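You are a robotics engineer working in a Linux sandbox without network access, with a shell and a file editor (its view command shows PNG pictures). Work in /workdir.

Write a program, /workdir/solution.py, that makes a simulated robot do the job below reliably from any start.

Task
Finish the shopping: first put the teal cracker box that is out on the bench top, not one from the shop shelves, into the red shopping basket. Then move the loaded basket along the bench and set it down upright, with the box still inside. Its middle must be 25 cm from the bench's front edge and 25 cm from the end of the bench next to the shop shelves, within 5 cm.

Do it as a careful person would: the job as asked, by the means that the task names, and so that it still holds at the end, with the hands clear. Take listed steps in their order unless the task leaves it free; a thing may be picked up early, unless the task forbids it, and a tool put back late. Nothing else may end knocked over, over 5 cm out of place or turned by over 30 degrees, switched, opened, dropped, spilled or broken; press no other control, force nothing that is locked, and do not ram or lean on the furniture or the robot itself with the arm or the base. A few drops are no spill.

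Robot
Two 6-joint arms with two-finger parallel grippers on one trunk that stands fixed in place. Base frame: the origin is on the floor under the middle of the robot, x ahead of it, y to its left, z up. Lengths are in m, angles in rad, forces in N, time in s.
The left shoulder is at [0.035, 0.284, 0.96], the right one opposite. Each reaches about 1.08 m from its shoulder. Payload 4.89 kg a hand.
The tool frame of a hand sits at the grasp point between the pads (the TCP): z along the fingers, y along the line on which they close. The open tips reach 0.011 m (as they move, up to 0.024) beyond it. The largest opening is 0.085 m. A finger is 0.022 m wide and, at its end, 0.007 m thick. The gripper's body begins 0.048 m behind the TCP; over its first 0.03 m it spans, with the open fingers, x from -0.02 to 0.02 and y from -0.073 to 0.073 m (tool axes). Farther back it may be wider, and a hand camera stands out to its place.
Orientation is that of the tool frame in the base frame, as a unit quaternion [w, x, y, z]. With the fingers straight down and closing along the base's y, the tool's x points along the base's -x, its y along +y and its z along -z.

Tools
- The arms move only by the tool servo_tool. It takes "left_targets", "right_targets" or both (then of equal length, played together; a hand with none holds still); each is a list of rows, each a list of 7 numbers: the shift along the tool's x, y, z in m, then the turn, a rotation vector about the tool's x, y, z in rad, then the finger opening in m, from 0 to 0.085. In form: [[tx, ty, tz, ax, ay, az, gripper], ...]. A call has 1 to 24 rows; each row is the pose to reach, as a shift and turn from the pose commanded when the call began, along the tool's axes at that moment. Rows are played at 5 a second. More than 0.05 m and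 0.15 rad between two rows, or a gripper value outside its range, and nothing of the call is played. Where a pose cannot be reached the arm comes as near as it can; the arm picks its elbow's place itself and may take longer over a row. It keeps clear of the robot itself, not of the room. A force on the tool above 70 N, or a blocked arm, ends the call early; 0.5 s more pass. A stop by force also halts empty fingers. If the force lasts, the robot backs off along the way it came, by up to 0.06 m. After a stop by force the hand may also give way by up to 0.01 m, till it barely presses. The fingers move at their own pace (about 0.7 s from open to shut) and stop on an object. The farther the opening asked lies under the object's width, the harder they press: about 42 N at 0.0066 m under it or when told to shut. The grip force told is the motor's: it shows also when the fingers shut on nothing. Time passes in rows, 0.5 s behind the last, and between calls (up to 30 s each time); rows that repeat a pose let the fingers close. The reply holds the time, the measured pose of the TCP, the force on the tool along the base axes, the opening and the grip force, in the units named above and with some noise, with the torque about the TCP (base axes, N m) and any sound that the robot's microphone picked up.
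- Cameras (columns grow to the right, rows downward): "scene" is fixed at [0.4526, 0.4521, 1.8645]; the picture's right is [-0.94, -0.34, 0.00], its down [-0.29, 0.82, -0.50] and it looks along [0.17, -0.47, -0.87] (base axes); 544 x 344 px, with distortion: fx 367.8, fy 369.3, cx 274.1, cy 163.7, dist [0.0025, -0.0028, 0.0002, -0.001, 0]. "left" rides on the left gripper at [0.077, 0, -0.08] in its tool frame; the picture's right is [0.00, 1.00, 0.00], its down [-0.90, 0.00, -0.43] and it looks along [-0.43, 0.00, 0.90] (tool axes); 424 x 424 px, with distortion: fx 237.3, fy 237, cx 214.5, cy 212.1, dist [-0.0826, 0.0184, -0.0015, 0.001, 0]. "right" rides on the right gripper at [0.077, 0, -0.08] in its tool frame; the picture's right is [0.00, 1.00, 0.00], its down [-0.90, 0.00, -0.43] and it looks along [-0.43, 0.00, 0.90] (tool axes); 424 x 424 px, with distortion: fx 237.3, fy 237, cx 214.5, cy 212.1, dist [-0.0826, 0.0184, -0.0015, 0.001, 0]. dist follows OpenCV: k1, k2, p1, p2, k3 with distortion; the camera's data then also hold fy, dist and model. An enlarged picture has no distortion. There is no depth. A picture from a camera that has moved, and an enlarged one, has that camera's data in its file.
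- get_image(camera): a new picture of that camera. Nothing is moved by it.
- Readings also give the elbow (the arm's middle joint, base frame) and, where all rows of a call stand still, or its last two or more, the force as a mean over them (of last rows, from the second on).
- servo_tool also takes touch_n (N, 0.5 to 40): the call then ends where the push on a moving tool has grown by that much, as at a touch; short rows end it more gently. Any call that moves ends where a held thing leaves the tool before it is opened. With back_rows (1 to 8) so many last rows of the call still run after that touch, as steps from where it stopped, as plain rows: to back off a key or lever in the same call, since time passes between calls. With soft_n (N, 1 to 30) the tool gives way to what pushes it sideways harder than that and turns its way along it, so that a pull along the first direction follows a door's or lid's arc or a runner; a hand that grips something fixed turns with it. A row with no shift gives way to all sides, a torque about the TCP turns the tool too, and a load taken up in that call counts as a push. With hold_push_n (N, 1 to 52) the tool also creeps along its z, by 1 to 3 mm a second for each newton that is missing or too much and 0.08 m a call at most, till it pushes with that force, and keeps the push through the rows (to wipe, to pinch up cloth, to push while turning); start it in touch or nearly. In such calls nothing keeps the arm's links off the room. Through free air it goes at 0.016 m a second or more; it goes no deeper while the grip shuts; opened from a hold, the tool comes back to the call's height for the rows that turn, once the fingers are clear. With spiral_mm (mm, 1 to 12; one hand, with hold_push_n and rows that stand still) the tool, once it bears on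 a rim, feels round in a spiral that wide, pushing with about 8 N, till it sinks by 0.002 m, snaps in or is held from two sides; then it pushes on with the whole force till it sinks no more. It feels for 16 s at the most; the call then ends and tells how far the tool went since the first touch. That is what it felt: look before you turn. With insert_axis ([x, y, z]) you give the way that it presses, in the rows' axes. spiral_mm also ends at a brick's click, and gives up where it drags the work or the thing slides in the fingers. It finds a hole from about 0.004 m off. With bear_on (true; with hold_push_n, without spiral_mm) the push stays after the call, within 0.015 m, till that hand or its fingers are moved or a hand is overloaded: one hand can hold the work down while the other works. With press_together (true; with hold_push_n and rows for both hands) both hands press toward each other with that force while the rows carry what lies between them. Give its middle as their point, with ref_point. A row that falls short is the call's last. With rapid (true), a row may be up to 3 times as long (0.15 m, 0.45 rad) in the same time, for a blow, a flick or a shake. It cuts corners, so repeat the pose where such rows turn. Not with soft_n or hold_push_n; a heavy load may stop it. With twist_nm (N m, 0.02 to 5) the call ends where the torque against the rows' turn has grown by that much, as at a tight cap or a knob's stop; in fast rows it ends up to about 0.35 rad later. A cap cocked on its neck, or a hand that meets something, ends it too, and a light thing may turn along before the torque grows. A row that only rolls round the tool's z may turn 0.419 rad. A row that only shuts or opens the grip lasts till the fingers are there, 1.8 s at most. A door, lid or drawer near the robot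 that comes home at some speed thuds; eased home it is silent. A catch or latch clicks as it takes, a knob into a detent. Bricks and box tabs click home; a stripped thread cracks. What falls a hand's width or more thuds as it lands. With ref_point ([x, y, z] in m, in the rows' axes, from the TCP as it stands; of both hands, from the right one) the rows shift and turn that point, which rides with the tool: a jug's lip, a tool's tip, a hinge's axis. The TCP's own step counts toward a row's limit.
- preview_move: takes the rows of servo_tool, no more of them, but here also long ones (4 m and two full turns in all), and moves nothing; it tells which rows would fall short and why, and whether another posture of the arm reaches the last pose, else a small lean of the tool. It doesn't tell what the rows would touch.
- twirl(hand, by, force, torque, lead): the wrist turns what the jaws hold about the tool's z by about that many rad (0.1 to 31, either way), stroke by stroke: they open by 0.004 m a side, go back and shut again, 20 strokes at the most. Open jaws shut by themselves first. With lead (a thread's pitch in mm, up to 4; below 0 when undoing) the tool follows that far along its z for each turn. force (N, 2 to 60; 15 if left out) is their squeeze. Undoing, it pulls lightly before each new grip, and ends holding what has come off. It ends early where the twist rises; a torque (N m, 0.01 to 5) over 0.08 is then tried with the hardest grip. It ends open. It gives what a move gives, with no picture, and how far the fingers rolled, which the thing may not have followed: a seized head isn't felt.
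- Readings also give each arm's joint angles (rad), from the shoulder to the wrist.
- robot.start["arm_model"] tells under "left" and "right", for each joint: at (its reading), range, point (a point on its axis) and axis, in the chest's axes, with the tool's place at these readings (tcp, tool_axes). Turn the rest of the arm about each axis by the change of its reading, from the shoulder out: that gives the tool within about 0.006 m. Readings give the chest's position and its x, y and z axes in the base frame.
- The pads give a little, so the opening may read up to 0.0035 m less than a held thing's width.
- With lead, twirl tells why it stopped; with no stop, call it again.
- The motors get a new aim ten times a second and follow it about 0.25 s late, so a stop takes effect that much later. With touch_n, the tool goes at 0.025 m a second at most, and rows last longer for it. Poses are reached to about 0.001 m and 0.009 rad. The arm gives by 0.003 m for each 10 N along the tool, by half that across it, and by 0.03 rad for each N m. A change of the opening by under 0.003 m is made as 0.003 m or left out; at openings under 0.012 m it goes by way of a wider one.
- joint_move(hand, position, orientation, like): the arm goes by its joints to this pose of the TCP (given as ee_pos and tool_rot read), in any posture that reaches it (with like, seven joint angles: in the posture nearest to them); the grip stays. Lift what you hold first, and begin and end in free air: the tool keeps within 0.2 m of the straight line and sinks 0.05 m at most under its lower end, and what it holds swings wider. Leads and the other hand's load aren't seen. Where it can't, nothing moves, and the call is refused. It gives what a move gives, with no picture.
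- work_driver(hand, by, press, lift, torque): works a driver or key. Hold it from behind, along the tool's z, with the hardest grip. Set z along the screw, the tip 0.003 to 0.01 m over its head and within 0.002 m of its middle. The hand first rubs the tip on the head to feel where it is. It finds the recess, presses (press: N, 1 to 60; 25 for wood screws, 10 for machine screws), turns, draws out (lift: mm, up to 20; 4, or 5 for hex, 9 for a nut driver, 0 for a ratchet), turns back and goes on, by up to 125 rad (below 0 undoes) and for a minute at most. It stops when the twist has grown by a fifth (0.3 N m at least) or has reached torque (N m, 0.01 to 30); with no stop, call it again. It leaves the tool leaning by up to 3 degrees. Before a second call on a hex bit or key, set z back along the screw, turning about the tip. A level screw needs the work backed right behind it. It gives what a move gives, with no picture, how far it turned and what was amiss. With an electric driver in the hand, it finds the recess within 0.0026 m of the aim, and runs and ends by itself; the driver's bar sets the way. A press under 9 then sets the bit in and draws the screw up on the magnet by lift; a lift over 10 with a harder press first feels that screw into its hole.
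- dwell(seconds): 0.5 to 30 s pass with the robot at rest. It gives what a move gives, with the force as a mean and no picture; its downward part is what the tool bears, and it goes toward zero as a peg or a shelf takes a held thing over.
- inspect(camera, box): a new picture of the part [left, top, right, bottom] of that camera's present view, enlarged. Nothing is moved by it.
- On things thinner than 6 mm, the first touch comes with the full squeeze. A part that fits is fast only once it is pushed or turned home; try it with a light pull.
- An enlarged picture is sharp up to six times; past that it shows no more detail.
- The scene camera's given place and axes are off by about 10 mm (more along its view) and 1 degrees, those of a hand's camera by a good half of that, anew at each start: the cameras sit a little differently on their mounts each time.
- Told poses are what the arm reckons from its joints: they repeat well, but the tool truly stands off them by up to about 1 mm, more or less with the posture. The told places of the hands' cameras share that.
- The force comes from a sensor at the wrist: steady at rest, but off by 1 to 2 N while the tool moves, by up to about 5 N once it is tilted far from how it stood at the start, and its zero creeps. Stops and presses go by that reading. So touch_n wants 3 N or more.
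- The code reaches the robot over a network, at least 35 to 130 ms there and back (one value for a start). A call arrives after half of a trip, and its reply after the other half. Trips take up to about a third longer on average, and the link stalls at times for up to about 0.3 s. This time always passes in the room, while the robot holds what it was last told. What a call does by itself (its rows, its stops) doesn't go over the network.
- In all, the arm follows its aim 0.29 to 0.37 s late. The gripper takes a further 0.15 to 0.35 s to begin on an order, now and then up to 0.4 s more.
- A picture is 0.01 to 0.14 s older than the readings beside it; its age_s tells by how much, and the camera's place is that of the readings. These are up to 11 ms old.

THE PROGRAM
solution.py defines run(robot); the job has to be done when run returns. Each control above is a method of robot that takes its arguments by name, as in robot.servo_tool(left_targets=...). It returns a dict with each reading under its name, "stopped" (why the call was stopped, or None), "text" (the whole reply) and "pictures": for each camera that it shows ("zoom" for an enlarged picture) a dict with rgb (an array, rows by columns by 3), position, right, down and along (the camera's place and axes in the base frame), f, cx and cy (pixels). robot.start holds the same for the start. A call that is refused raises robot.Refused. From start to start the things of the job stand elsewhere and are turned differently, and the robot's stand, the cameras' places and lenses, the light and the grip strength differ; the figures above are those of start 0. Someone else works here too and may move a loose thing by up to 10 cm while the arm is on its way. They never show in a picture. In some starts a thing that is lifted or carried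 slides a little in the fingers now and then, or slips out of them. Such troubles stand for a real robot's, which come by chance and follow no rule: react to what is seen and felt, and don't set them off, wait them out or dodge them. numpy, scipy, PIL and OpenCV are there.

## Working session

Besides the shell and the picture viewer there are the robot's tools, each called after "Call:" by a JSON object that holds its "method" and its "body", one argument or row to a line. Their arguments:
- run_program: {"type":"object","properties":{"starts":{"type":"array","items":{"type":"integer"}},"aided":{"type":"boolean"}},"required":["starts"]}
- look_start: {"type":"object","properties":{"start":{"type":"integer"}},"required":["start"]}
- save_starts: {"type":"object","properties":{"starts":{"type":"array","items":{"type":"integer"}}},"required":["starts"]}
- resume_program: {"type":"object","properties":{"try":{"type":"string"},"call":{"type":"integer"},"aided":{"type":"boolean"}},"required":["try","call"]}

Start 0 reads:
time: 0.0
left_ee_pos: [0.4224, 0.2165, 1.2805]
left_tool_rot: [-0.001, 0.0, 1.0, 0.0]
left_force: [0.0, 0.0, 0.0]
left_moment: [0.0, 0.0, 0.0]
left_gripper_width: 0.0853
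left_grasp_force: 0.0
left_joint angles: [0.183, -0.168, 0.0, 1.363, 1.194, 1.571, 0.183]
left_elbow: [-0.0109, 0.4259, 1.3787]
right_ee_pos: [0.3579, -0.1504, 1.2808]
right_tool_rot: [0.0, 0.0, 1.0, 0.0]
right_force: [0.0, 0.0, 0.0]
right_moment: [0.0, 0.0, 0.0]
right_gripper_width: 0.0853
right_grasp_force: 0.0
right_joint angles: [0.396, -0.201, 0.0, 1.389, 1.189, 1.571, 0.396]
right_elbow: [-0.0208, -0.4459, 1.376]
chest position: [-0.0002, 0.0001, 0.96]
chest axes: [[1.0, -0.0002, 0.0], [0.0002, 1.0, 0.0], [0.0, 0.0, 1.0]]
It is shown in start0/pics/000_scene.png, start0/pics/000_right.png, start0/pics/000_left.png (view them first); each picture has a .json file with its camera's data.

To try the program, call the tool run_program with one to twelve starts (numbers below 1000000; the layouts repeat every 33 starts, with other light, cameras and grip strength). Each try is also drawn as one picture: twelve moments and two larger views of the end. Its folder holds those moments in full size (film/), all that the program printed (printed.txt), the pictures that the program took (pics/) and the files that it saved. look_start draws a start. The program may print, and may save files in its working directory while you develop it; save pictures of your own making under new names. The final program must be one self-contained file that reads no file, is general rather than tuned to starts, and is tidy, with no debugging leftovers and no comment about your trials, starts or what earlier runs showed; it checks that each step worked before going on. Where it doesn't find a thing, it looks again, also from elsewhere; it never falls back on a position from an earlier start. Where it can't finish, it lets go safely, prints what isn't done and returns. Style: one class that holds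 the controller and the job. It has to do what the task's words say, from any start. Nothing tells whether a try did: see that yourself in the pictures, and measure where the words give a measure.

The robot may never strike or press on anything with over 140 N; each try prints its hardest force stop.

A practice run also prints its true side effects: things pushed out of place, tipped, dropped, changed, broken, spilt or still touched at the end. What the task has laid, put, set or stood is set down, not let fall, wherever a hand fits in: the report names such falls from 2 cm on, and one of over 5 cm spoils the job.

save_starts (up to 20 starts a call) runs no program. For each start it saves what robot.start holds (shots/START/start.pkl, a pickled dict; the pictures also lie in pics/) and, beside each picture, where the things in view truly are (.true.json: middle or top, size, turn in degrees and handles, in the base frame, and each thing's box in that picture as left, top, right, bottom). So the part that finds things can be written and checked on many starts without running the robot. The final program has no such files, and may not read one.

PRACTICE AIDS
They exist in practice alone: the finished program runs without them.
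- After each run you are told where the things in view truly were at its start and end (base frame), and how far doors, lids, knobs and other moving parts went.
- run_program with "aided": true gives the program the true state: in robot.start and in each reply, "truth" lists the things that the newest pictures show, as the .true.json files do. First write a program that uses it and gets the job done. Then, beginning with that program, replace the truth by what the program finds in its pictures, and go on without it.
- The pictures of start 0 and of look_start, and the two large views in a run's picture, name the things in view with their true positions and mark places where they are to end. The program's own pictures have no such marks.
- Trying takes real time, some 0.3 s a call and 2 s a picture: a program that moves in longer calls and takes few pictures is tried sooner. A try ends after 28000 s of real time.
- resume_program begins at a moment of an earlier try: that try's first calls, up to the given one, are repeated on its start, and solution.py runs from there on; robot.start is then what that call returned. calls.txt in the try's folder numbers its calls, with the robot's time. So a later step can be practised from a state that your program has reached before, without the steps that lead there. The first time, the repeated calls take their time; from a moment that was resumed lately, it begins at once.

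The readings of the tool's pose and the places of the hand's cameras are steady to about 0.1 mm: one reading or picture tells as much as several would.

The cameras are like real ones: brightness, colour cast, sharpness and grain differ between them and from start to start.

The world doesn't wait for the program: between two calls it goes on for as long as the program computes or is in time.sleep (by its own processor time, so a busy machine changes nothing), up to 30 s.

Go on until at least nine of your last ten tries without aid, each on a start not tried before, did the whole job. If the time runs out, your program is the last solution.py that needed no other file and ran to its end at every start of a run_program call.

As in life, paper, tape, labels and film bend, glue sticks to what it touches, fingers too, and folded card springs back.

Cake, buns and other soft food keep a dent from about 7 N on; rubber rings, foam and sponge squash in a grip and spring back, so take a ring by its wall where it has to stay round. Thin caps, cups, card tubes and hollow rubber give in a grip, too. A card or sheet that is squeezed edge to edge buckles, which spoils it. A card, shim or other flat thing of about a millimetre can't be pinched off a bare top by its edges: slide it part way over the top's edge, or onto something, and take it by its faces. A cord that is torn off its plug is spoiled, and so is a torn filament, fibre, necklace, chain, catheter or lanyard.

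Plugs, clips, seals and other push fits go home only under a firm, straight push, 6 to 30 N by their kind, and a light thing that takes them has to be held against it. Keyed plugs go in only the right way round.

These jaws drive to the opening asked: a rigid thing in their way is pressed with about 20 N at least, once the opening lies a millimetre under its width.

```bash
cd /workdir; ls -laR . | head -50; cat start0/pics/*.json
```

```text
.:
total 16
drwxr-xr-x  4 agent agent 4096 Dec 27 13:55 .
drwxr-xr-x 22 root  root  4096 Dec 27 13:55 ..
drwxr-xr-x  2 agent agent 4096 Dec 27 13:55 pics
drwxr-xr-x  3 agent agent 4096 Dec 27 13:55 start0

./pics:
total 8
drwxr-xr-x 2 agent agent 4096 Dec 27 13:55 .
drwxr-xr-x 4 agent agent 4096 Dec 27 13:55 ..

./start0:
total 12
drwxr-xr-x 3 agent agent 4096 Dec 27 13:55 .
drwxr-xr-x 4 agent agent 4096 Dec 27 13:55 ..
drwxr-xr-x 2 agent agent 4096 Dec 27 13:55 pics

./start0/pics:
total 836
drwxr-xr-x 2 agent agent   4096 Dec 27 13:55 .
drwxr-xr-x 3 agent agent   4096 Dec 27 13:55 ..
-rw-r--r-- 1 agent agent    270 Jan  1  1970 000_left.json
-rw-r--r-- 1 agent agent 265250 Jan  1  1970 000_left.png
-rw-r--r-- 1 agent agent    273 Jan  1  1970 000_right.json
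-rw-r--r-- 1 agent agent 253994 Jan  1  1970 000_right.png
-rw-r--r-- 1 agent agent    276 Jan  1  1970 000_scene.json
-rw-r--r-- 1 agent agent 310227 Jan  1  1970 000_scene.png
{"position": [0.3451, 0.216, 1.3611], "right": [0.0002, 1.0, 0.0018], "down": [0.903, -0.0009, 0.4297], "along": [0.4297, 0.0016, -0.903], "f": 237.3, "cx": 214.5, "cy": 212.1, "fy": 237.0, "dist": [-0.0826, 0.0184, -0.0015, 0.001, 0], "model": "radial", "age_s": 0.041}{"position": [0.2815, -0.1499, 1.3609], "right": [0.0004, 1.0, 0.0014], "down": [0.9022, -0.001, 0.4311], "along": [0.4311, 0.0011, -0.9022], "f": 237.3, "cx": 214.5, "cy": 212.1, "fy": 237.0, "dist": [-0.0826, 0.0184, -0.0015, 0.001, 0], "model": "radial", "age_s": 0.028}{"position": [0.4526, 0.4521, 1.8645], "right": [-0.9417, -0.3364, 0.0], "down": [-0.2915, 0.816, -0.4992], "along": [0.1679, -0.4701, -0.8665], "f": 367.8, "cx": 274.1, "cy": 163.7, "fy": 369.3, "dist": [0.0025, -0.0028, 0.0002, -0.001, 0], "model": "radial", "age_s": 0.103}
```

View /workdir/start0/pics/000_scene.png

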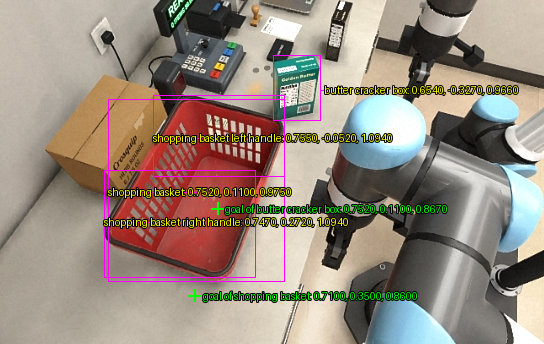

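View /workdir/start0/pics/000_right.png

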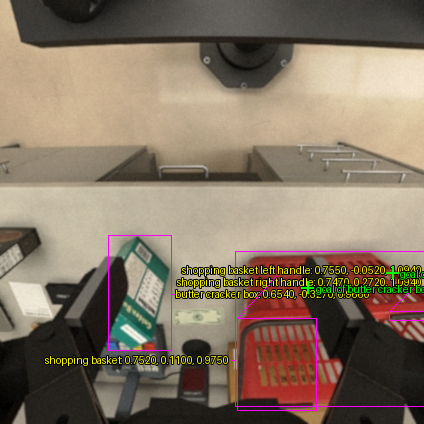

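View /workdir/start0/pics/000_left.png

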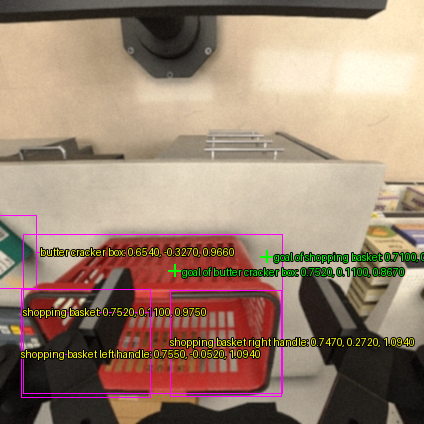

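Call:
{"method": "save_starts", "body": {
  "starts": [0,1,2,3,4,5,6,7,8,9,10,11,12,13,14,15,16,17,18,19]
}}

```text
shots/0: start.pkl, pics/000_scene.true.json, pics/000_right.true.json, pics/000_left.true.json
shots/1: start.pkl, pics/000_scene.true.json, pics/000_right.true.json, pics/000_left.true.json
shots/2: start.pkl, pics/000_scene.true.json, pics/000_right.true.json, pics/000_left.true.json
shots/3: start.pkl, pics/000_scene.true.json, pics/000_right.true.json, pics/000_left.true.json
shots/4: start.pkl, pics/000_scene.true.json, pics/000_right.true.json, pics/000_left.true.json
shots/5: start.pkl, pics/000_scene.true.json, pics/000_right.true.json, pics/000_left.true.json
shots/6: start.pkl, pics/000_scene.true.json, pics/000_right.true.json, pics/000_left.true.json
shots/7: start.pkl, pics/000_scene.true.json, pics/000_right.true.json, pics/000_left.true.json
shots/8: start.pkl, pics/000_scene.true.json, pics/000_right.true.json, pics/000_left.true.json
shots/9: start.pkl, pics/000_scene.true.json, pics/000_right.true.json, pics/000_left.true.json
shots/10: start.pkl, pics/000_scene.true.json, pics/000_right.true.json, pics/000_left.true.json
shots/11: start.pkl, pics/000_scene.true.json, pics/000_right.true.json, pics/000_left.true.json
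shots/12: start.pkl, pics/000_scene.true.json, pics/000_right.true.json, pics/000_left.true.json
shots/13: start.pkl, pics/000_scene.true.json, pics/000_right.true.json, pics/000_left.true.json
shots/14: start.pkl, pics/000_scene.true.json, pics/000_right.true.json, pics/000_left.true.json
shots/15: start.pkl, pics/000_scene.true.json, pics/000_right.true.json, pics/000_left.true.json
shots/16: start.pkl, pics/000_scene.true.json, pics/000_right.true.json, pics/000_left.true.json
shots/17: start.pkl, pics/000_scene.true.json, pics/000_right.true.json, pics/000_left.true.json
shots/18: start.pkl, pics/000_scene.true.json, pics/000_right.true.json, pics/000_left.true.json
shots/19: start.pkl, pics/000_scene.true.json, pics/000_right.true.json, pics/000_left.true.json
```

Call:
{"method": "look_start", "body": {
  "start": 1
}}

```text
time: 0.0
left_ee_pos: [0.421, 0.2193, 1.2809]
left_tool_rot: [0.0, -0.001, 1.0, -0.001]
left_force: [0.0, 0.0, 0.0]
left_moment: [0.0, 0.0, 0.0]
left_gripper_width: 0.0851
left_grasp_force: 0.1
left_joint angles: [0.176, -0.175, 0.0, 1.368, 1.194, 1.569, 0.176]
left_elbow: [-0.0141, 0.426, 1.3791]
right_ee_pos: [0.3644, -0.133, 1.2808]
right_tool_rot: [0.0, 0.0, 1.0, 0.0]
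right_force: [0.0, 0.0, 0.0]
right_moment: [0.0, 0.0, 0.0]
right_gripper_width: 0.0851
right_grasp_force: 0.2
right_joint angles: [0.429, -0.161, 0.0, 1.358, 1.196, 1.571, 0.429]
right_elbow: [-0.0051, -0.4423, 1.3792]
chest position: [0.0003, -0.0002, 0.9599]
chest axes: [[1.0, -0.0002, 0.0], [0.0002, 1.0, 0.0], [0.0, 0.0, 1.0]]
pictures: runs/002_start1/pics/000_scene.png, runs/002_start1/pics/000_right.png, runs/002_start1/pics/000_left.png
```

Call:
{"method": "save_starts", "body": {
  "starts": [20,21,22,23,24,25,26,27,28,29,30,31,32,33,34,35,36,37,38,39]
}}

```text
shots/20: start.pkl, pics/000_scene.true.json, pics/000_right.true.json, pics/000_left.true.json
shots/21: start.pkl, pics/000_scene.true.json, pics/000_right.true.json, pics/000_left.true.json
shots/22: start.pkl, pics/000_scene.true.json, pics/000_right.true.json, pics/000_left.true.json
shots/23: start.pkl, pics/000_scene.true.json, pics/000_right.true.json, pics/000_left.true.json
shots/24: start.pkl, pics/000_scene.true.json, pics/000_right.true.json, pics/000_left.true.json
shots/25: start.pkl, pics/000_scene.true.json, pics/000_right.true.json, pics/000_left.true.json
shots/26: start.pkl, pics/000_scene.true.json, pics/000_right.true.json, pics/000_left.true.json
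shots/27: start.pkl, pics/000_scene.true.json, pics/000_right.true.json, pics/000_left.true.json
shots/28: start.pkl, pics/000_scene.true.json, pics/000_right.true.json, pics/000_left.true.json
shots/29: start.pkl, pics/000_scene.true.json, pics/000_right.true.json, pics/000_left.true.json
shots/30: start.pkl, pics/000_scene.true.json, pics/000_right.true.json, pics/000_left.true.json
shots/31: start.pkl, pics/000_scene.true.json, pics/000_right.true.json, pics/000_left.true.json
shots/32: start.pkl, pics/000_scene.true.json, pics/000_right.true.json, pics/000_left.true.json
shots/33: start.pkl, pics/000_scene.true.json, pics/000_right.true.json, pics/000_left.true.json
shots/34: start.pkl, pics/000_scene.true.json, pics/000_right.true.json, pics/000_left.true.json
shots/35: start.pkl, pics/000_scene.true.json, pics/000_right.true.json, pics/000_left.true.json
shots/36: start.pkl, pics/000_scene.true.json, pics/000_right.true.json, pics/000_left.true.json
shots/37: start.pkl, pics/000_scene.true.json, pics/000_right.true.json, pics/000_left.true.json
shots/38: start.pkl, pics/000_scene.true.json, pics/000_right.true.json, pics/000_left.true.json
shots/39: start.pkl, pics/000_scene.true.json, pics/000_right.true.json, pics/000_left.true.json
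```

```bash
cd /workdir; ls -R shots/0; cat shots/0/pics/*.true.json; python -c "
import pickle
d=pickle.load(open('shots/0/start.pkl','rb'))
for k,v in d.items():
    if k=='pictures':
        for c,p in v.items(): print(c,{a:(b if a!='rgb' else b.shape) for a,b in p.items()})
    else: print(k,repr(v))
"; nproc; python -V; python -c "import cv2,scipy,numpy;print(cv2.__version__,scipy.__version__,numpy.__version__)"; pip list 2>/dev/null
```

```text
shots/0:
pics
start.pkl

shots/0/pics:
000_left.json
000_left.png
000_left.true.json
000_right.json
000_right.png
000_right.true.json
000_scene.json
000_scene.png
000_scene.true.json
{"time_s": 0.0, "things": [{"name": "butter cracker box", "centre": [0.654, -0.327, 0.966], "size": [0.127, 0.056, 0.212], "yaw": 34.0, "tilt": 0, "foot_top_z": [0.86, 1.072], "box": [-9, 215, 36, 288]}, {"name": "shopping basket", "centre": [0.752, 0.11, 0.975], "size": [0.43, 0.3, 0.23], "yaw": 91.0, "tilt": 0, "foot_top_z": [0.86, 1.09], "box": [23, 234, 282, 393]}, {"name": "bench top", "top": [0.861, -0.375, 0.86], "size": [1.91, 0.762], "yaw": -90.0}, {"name": "shopping basket right handle", "centre": [0.747, 0.272, 1.094], "handles": [[0.747, 0.319, 1.094]], "moves": "turns", "axis": [-1.0, -0.03, 0.0], "pivot": [0.751, 0.15, 1.094], "now": 90.0, "shut_open": [90.0, -12.0], "box": [170, 290, 281, 396]}, {"name": "shopping basket left handle", "centre": [0.755, -0.052, 1.094], "handles": [[0.757, -0.099, 1.094]], "moves": "turns", "axis": [1.0, 0.03, 0.0], "pivot": [0.753, 0.07, 1.094], "now": 90.0, "shut_open": [90.0, -12.0], "box": [21, 289, 150, 397]}]}{"time_s": 0.0, "things": [{"name": "butter cracker box", "centre": [0.654, -0.327, 0.966], "size": [0.127, 0.056, 0.212], "yaw": 34.0, "tilt": 0, "foot_top_z": [0.86, 1.072], "box": [108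, 235, 171, 350]}, {"name": "shopping basket", "centre": [0.752, 0.11, 0.975], "size": [0.43, 0.3, 0.23], "yaw": 91.0, "tilt": 0, "foot_top_z": [0.86, 1.09], "box": [235, 251, 439, 406]}, {"name": "bench top", "top": [0.861, -0.375, 0.86], "size": [1.91, 0.762], "yaw": -90.0}, {"name": "shopping basket right handle", "centre": [0.747, 0.272, 1.094], "handles": [[0.747, 0.319, 1.094]], "moves": "turns", "axis": [-1.0, -0.03, 0.0], "pivot": [0.751, 0.15, 1.094], "now": 90.0, "shut_open": [90.0, -12.0], "box": [389, 311, 437, 320]}, {"name": "shopping basket left handle", "centre": [0.755, -0.052, 1.094], "handles": [[0.757, -0.099, 1.094]], "moves": "turns", "axis": [1.0, 0.03, 0.0], "pivot": [0.753, 0.07, 1.094], "now": 90.0, "shut_open": [90.0, -12.0], "box": [237, 318, 316, 410]}]}{"time_s": 0.0, "things": [{"name": "butter cracker box", "centre": [0.654, -0.327, 0.966], "size": [0.127, 0.056, 0.212], "yaw": 34.0, "tilt": 0, "foot_top_z": [0.86, 1.072], "box": [273, 55, 320, 120]}, {"name": "shopping basket", "centre": [0.752, 0.11, 0.975], "size": [0.43, 0.3, 0.23], "yaw": 91.0, "tilt": 0, "foot_top_z": [0.86, 1.09], "box": [108, 99, 284, 281]}, {"name": "bench top", "top": [0.861, -0.375, 0.86], "size": [1.91, 0.762], "yaw": -90.0}, {"name": "shopping basket right handle", "centre": [0.747, 0.272, 1.094], "handles": [[0.747, 0.319, 1.094]], "moves": "turns", "axis": [-1.0, -0.03, 0.0], "pivot": [0.751, 0.15, 1.094], "now": 90.0, "shut_open": [90.0, -12.0], "box": [104, 170, 255, 277]}, {"name": "shopping basket left handle", "centre": [0.755, -0.052, 1.094], "handles": [[0.757, -0.099, 1.094]], "moves": "turns", "axis": [1.0, 0.03, 0.0], "pivot": [0.753, 0.07, 1.094], "now": 90.0, "shut_open": [90.0, -12.0], "box": [153, 95, 284, 176]}]}stopped None
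text 'time: 0.0\nleft_ee_pos: [0.4224, 0.2165, 1.2805]\nleft_tool_rot: [-0.001, 0.0, 1.0, 0.0]\nleft_force: [0.0, 0.0, 0.0]\nleft_moment: [0.0, 0.0, 0.0]\nleft_gripper_width: 0.0853\nleft_grasp_force: 0.0\nleft_joint angles: [0.183, -0.168, 0.0, 1.363, 1.194, 1.571, 0.183]\nleft_elbow: [-0.0109, 0.4259, 1.3787]\nright_ee_pos: [0.3579, -0.1504, 1.2808]\nright_tool_rot: [0.0, 0.0, 1.0, 0.0]\nright_force: [0.0, 0.0, 0.0]\nright_moment: [0.0, 0.0, 0.0]\nright_gripper_width: 0.0853\nright_grasp_force: 0.0\nright_joint angles: [0.396, -0.201, 0.0, 1.389, 1.189, 1.571, 0.396]\nright_elbow: [-0.0208, -0.4459, 1.376]\nchest position: [-0.0002, 0.0001, 0.96]\nchest axes: [[1.0, -0.0002, 0.0], [0.0002, 1.0, 0.0], [0.0, 0.0, 1.0]]'
time 0.0
left_ee_pos [0.4224, 0.2165, 1.2805]
left_tool_rot [-0.001, 0.0, 1.0, 0.0]
left_force [0.0, 0.0, 0.0]
left_moment [0.0, 0.0, 0.0]
left_gripper_width 0.0853
left_grasp_force 0.0
left_joint angles [0.183, -0.168, 0.0, 1.363, 1.194, 1.571, 0.183]
left_elbow [-0.0109, 0.4259, 1.3787]
right_ee_pos [0.3579, -0.1504, 1.2808]
right_tool_rot [0.0, 0.0, 1.0, 0.0]
right_force [0.0, 0.0, 0.0]
right_moment [0.0, 0.0, 0.0]
right_gripper_width 0.0853
right_grasp_force 0.0
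right_joint angles [0.396, -0.201, 0.0, 1.389, 1.189, 1.571, 0.396]
right_elbow [-0.0208, -0.4459, 1.376]
chest position [-0.0002, 0.0001, 0.96]
chest axes [[1.0, -0.0002, 0.0], [0.0002, 1.0, 0.0], [0.0, 0.0, 1.0]]
scene {'position': array([0.4526, 0.4521, 1.8645]), 'right': array([-0.9417, -0.3364,  0.    ]), 'down': array([-0.2915,  0.816 , -0.4992]), 'along': array([ 0.1679, -0.4701, -0.8665]), 'f': 367.8, 'cx': 274.1, 'cy': 163.7, 'fy': 369.3, 'dist': array([ 0.0025, -0.0028,  0.0002, -0.001 ,  0.    ]), 'model': 'radial', 'age_s': 0.103, 'rgb': (344, 544, 3)}
right {'position': array([ 0.2815, -0.1499,  1.3609]), 'right': array([4.0e-04, 1.0e+00, 1.4e-03]), 'down': array([ 0.9022, -0.001 ,  0.4311]), 'along': array([ 0.4311,  0.0011, -0.9022]), 'f': 237.3, 'cx': 214.5, 'cy': 212.1, 'fy': 237.0, 'dist': array([-0.0826,  0.0184, -0.0015,  0.001 ,  0.    ]), 'model': 'radial', 'age_s': 0.028, 'rgb': (424, 424, 3)}
left {'position': array([0.3451, 0.216 , 1.3611]), 'right': array([2.0e-04, 1.0e+00, 1.8e-03]), 'down': array([ 9.030e-01, -9.000e-04,  4.297e-01]), 'along': array([ 0.4297,  0.0016, -0.903 ]), 'f': 237.3, 'cx': 214.5, 'cy': 212.1, 'fy': 237.0, 'dist': array([-0.0826,  0.0184, -0.0015,  0.001 ,  0.    ]), 'model': 'radial', 'age_s': 0.041, 'rgb': (424, 424, 3)}
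arm_model {'left': {'at': [0.18361, -0.16825, 0.0, 1.36397, 1.1945, 1.57115, 0.18343], 'range': [[-2.96706, 2.96706], [-1.65806, 1.95477], [0.0, 0.0], [0.03491, 2.86234], [-1.15192, 4.76475], [-2.96706, 2.96706], [-3.05433, 3.05433]], 'point': [[0.06, 0.42, 0.0], [0.0348, 0.2843, 0.0], [0.0348, 0.2843, 0.0], [-0.0112, 0.4261, 0.419], [0.3474, 0.3595, 0.5626], [0.3242, 0.2346, 0.5626], [0.4224, 0.2164, 0.4625]], 'axis': [[0.0, 0.0, -1.0], [0.1826, 0.9832, 0.0], [0.0, 0.0, 0.0], [0.1826, 0.9832, 0.0], [-0.1826, -0.9832, 0.0], [0.9832, -0.1826, -0.0012], [0.0011, -0.0006, 1.0]], 'slides': [False, False, False, False, False, False, False], 'tcp': [0.4222, 0.2165, 0.3204], 'tool_axes': [[-1.0, 0.0002, 0.0011], [0.0002, 1.0, 0.0006], [-0.0011, 0.0006, -1.0]]}, 'right': {'at': [0.39567, -0.20124, 0.0, 1.38911, 1.18857, 1.57062, 0.39549], 'range': [[-2.96706, 2.96706], [-1.65806, 1.95477], [0.0, 0.0], [0.03491, 2.86234], [-1.15192, 4.76475], [-2.96706, 2.96706], [-3.05433, 3.05433]], 'point': [[0.06, -0.42, 0.0], [0.0068, -0.2927, 0.0], [0.0068, -0.2927, 0.0], [-0.0211, -0.4463, 0.4164], [0.3145, -0.3061, 0.5629], [0.2655, -0.189, 0.5629], [0.3579, -0.1504, 0.463]], 'axis': [[0.0, 0.0, 1.0], [-0.3854, 0.9228, 0.0], [0.0, 0.0, 0.0], [-0.3854, 0.9228, 0.0], [0.3854, -0.9228, 0.0], [-0.9228, -0.3854, -0.0007], [0.0006, 0.0004, -1.0]], 'slides': [False, False, False, False, False, False, False], 'tcp': [0.3579, -0.1503, 0.3209], 'tool_axes': [[-1.0, -0.0001, -0.0006], [-0.0001, 1.0, 0.0004], [0.0006, 0.0004, -1.0]]}}
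2
Python 3.13.15
4.12.0 1.16.1 2.3.5
```

```bash
cd /workdir; cat > tab.py <<'E'
import json,pickle,glob,numpy as np
for s in range(40):
    T={}
    for c in ('left','right','scene'):
        for t in json.load(open(f'shots/{s}/pics/000_{c}.true.json'))['things']: T[t['name']]=t
    d=pickle.load(open(f'shots/{s}/start.pkl','rb'))
    b=[t for n,t in T.items() if 'box' in n]; k=T['shopping basket']; be=T['bench top']
    print(s,[(x['name'][:6],x['centre'],x['size'],x['yaw']) for x in b],'|',k['centre'],k['size'],k['yaw'],'|',be['top'],be['size'],be['yaw'],'|',[T[n]['now'] for n in T if 'handle' in n], len(T))
print()
for s in range(40):
    d=pickle.load(open(f'shots/{s}/start.pkl','rb'))
    p=d['pictures']['scene']
    print(s,d['left_ee_pos'],d['right_ee_pos'],d['chest position'],p['position'],p['along'],p['f'],p['rgb'].shape,d['pictures']['left']['f'],d['pictures']['left']['rgb'].shape)
E
python tab.py
```

```text
0 [('butter', [0.654, -0.327, 0.966], [0.127, 0.056, 0.212], 34.0)] | [0.752, 0.11, 0.975] [0.43, 0.3, 0.23] 91.0 | [0.861, -0.375, 0.86] [1.91, 0.762] -90.0 | [90.0, 90.0] 5
1 [('butter', [0.512, -0.372, 0.966], [0.127, 0.056, 0.212], 153.0)] | [0.609, 0.066, 0.975] [0.43, 0.3, 0.23] -73.0 | [0.861, -0.275, 0.86] [1.91, 0.762] -90.0 | [90.0, 90.0] 5
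2 [('butter', [0.652, -0.268, 0.966], [0.127, 0.056, 0.212], -97.0)] | [0.655, 0.07, 0.975] [0.43, 0.3, 0.23] 98.0 | [0.911, -0.275, 0.86] [1.91, 0.762] -90.0 | [90.0, 90.0] 5
3 [('butter', [0.522, -0.237, 0.966], [0.127, 0.056, 0.212], 79.0)] | [0.644, 0.134, 0.975] [0.43, 0.3, 0.23] 174.0 | [0.811, -0.325, 0.86] [1.91, 0.762] -90.0 | [90.0] 4
4 [('butter', [0.633, -0.274, 0.966], [0.127, 0.056, 0.212], 50.0)] | [0.746, 0.061, 0.975] [0.43, 0.3, 0.23] -87.0 | [0.861, -0.275, 0.86] [1.91, 0.762] -90.0 | [90.0] 4
5 [('butter', [0.596, -0.414, 0.966], [0.127, 0.056, 0.212], 2.0)] | [0.853, 0.04, 0.975] [0.43, 0.3, 0.23] -96.0 | [0.911, -0.275, 0.86] [1.91, 0.762] -90.0 | [] 3
6 [('butter', [0.567, -0.287, 0.966], [0.127, 0.056, 0.212], 91.0)] | [0.627, -0.017, 0.975] [0.43, 0.3, 0.23] 4.0 | [0.861, -0.325, 0.86] [1.91, 0.762] -90.0 | [90.0] 4
7 [('butter', [0.592, -0.373, 0.966], [0.127, 0.056, 0.212], 37.0)] | [0.698, 0.126, 0.975] [0.43, 0.3, 0.23] 85.0 | [0.811, -0.275, 0.86] [1.91, 0.762] -90.0 | [90.0, 90.0] 5
8 [('butter', [0.85, -0.283, 0.966], [0.127, 0.056, 0.212], 90.0)] | [0.792, 0.064, 0.975] [0.43, 0.3, 0.23] -177.0 | [0.911, -0.325, 0.86] [1.91, 0.762] -90.0 | [90.0] 4
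9 [('butter', [0.648, -0.283, 0.966], [0.127, 0.056, 0.212], 10.0)] | [0.724, 0.203, 0.975] [0.43, 0.3, 0.23] -105.0 | [0.911, -0.275, 0.86] [1.91, 0.762] -90.0 | [90.0] 4
10 [('butter', [0.585, -0.338, 0.966], [0.127, 0.056, 0.212], 99.0)] | [0.667, 0.05, 0.975] [0.43, 0.3, 0.23] 90.0 | [0.911, -0.275, 0.86] [1.91, 0.762] -90.0 | [90.0, 90.0] 5
11 [('butter', [0.639, -0.439, 0.966], [0.127, 0.056, 0.212], -67.0)] | [0.708, -0.074, 0.975] [0.43, 0.3, 0.23] 15.0 | [0.861, -0.325, 0.86] [1.91, 0.762] -90.0 | [90.0] 4
12 [('butter', [0.617, -0.461, 0.966], [0.127, 0.056, 0.212], -120.0)] | [0.571, 0.027, 0.975] [0.43, 0.3, 0.23] -81.0 | [0.811, -0.325, 0.86] [1.91, 0.762] -90.0 | [90.0, 90.0] 5
13 [('butter', [0.647, -0.444, 0.966], [0.127, 0.056, 0.212], -21.0)] | [0.709, 0.152, 0.975] [0.43, 0.3, 0.23] -11.0 | [0.911, -0.325, 0.86] [1.91, 0.762] -90.0 | [90.0] 4
14 [('butter', [0.525, -0.38, 0.966], [0.127, 0.056, 0.212], 44.0)] | [0.731, 0.132, 0.975] [0.43, 0.3, 0.23] 179.0 | [0.861, -0.325, 0.86] [1.91, 0.762] -90.0 | [90.0] 4Traceback (most recent call last):
  File "/workdir/tab.py", line 7, in <module>
    b=[t for n,t in T.items() if 'box' in n]; k=T['shopping basket']; be=T['bench top']
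                                                                         ~^^^^^^^^^^^^^
KeyError: 'bench top'
```

```bash
cd /workdir; mkdir -p view; cat > mont.py <<'E'
import sys,pickle,numpy as np,cv2
def mont(ims,cols,out,labels=None):
    h=max(i.shape[0] for i in ims);w=max(i.shape[1] for i in ims)
    rows=(len(ims)+cols-1)//cols
    M=np.zeros((rows*h,cols*w,3),np.uint8)
    for n,i in enumerate(ims):
        i=np.ascontiguousarray(i).copy()
        if labels: cv2.putText(i,str(labels[n]),(4,18),0,0.6,(255,255,0),2)
        M[n//cols*h:n//cols*h+i.shape[0],n%cols*w:n%cols*w+i.shape[1]]=i
    cv2.imwrite(out,M[...,::-1])
if __name__=='__main__':
    cam=sys.argv[1];a,b=int(sys.argv[2]),int(sys.argv[3]);cols=int(sys.argv[4])
    mont([pickle.load(open(f'shots/{s}/start.pkl','rb'))['pictures'][cam]['rgb'] for s in range(a,b)],cols,f'view/{cam}_{a}.png',list(range(a,b)))
E
python mont.py scene 0 12 3; python mont.py scene 12 24 3; python mont.py scene 24 36 3; python mont.py left 0 12 4;python mont.py right 0 12 4
```

```text
(no output)
```

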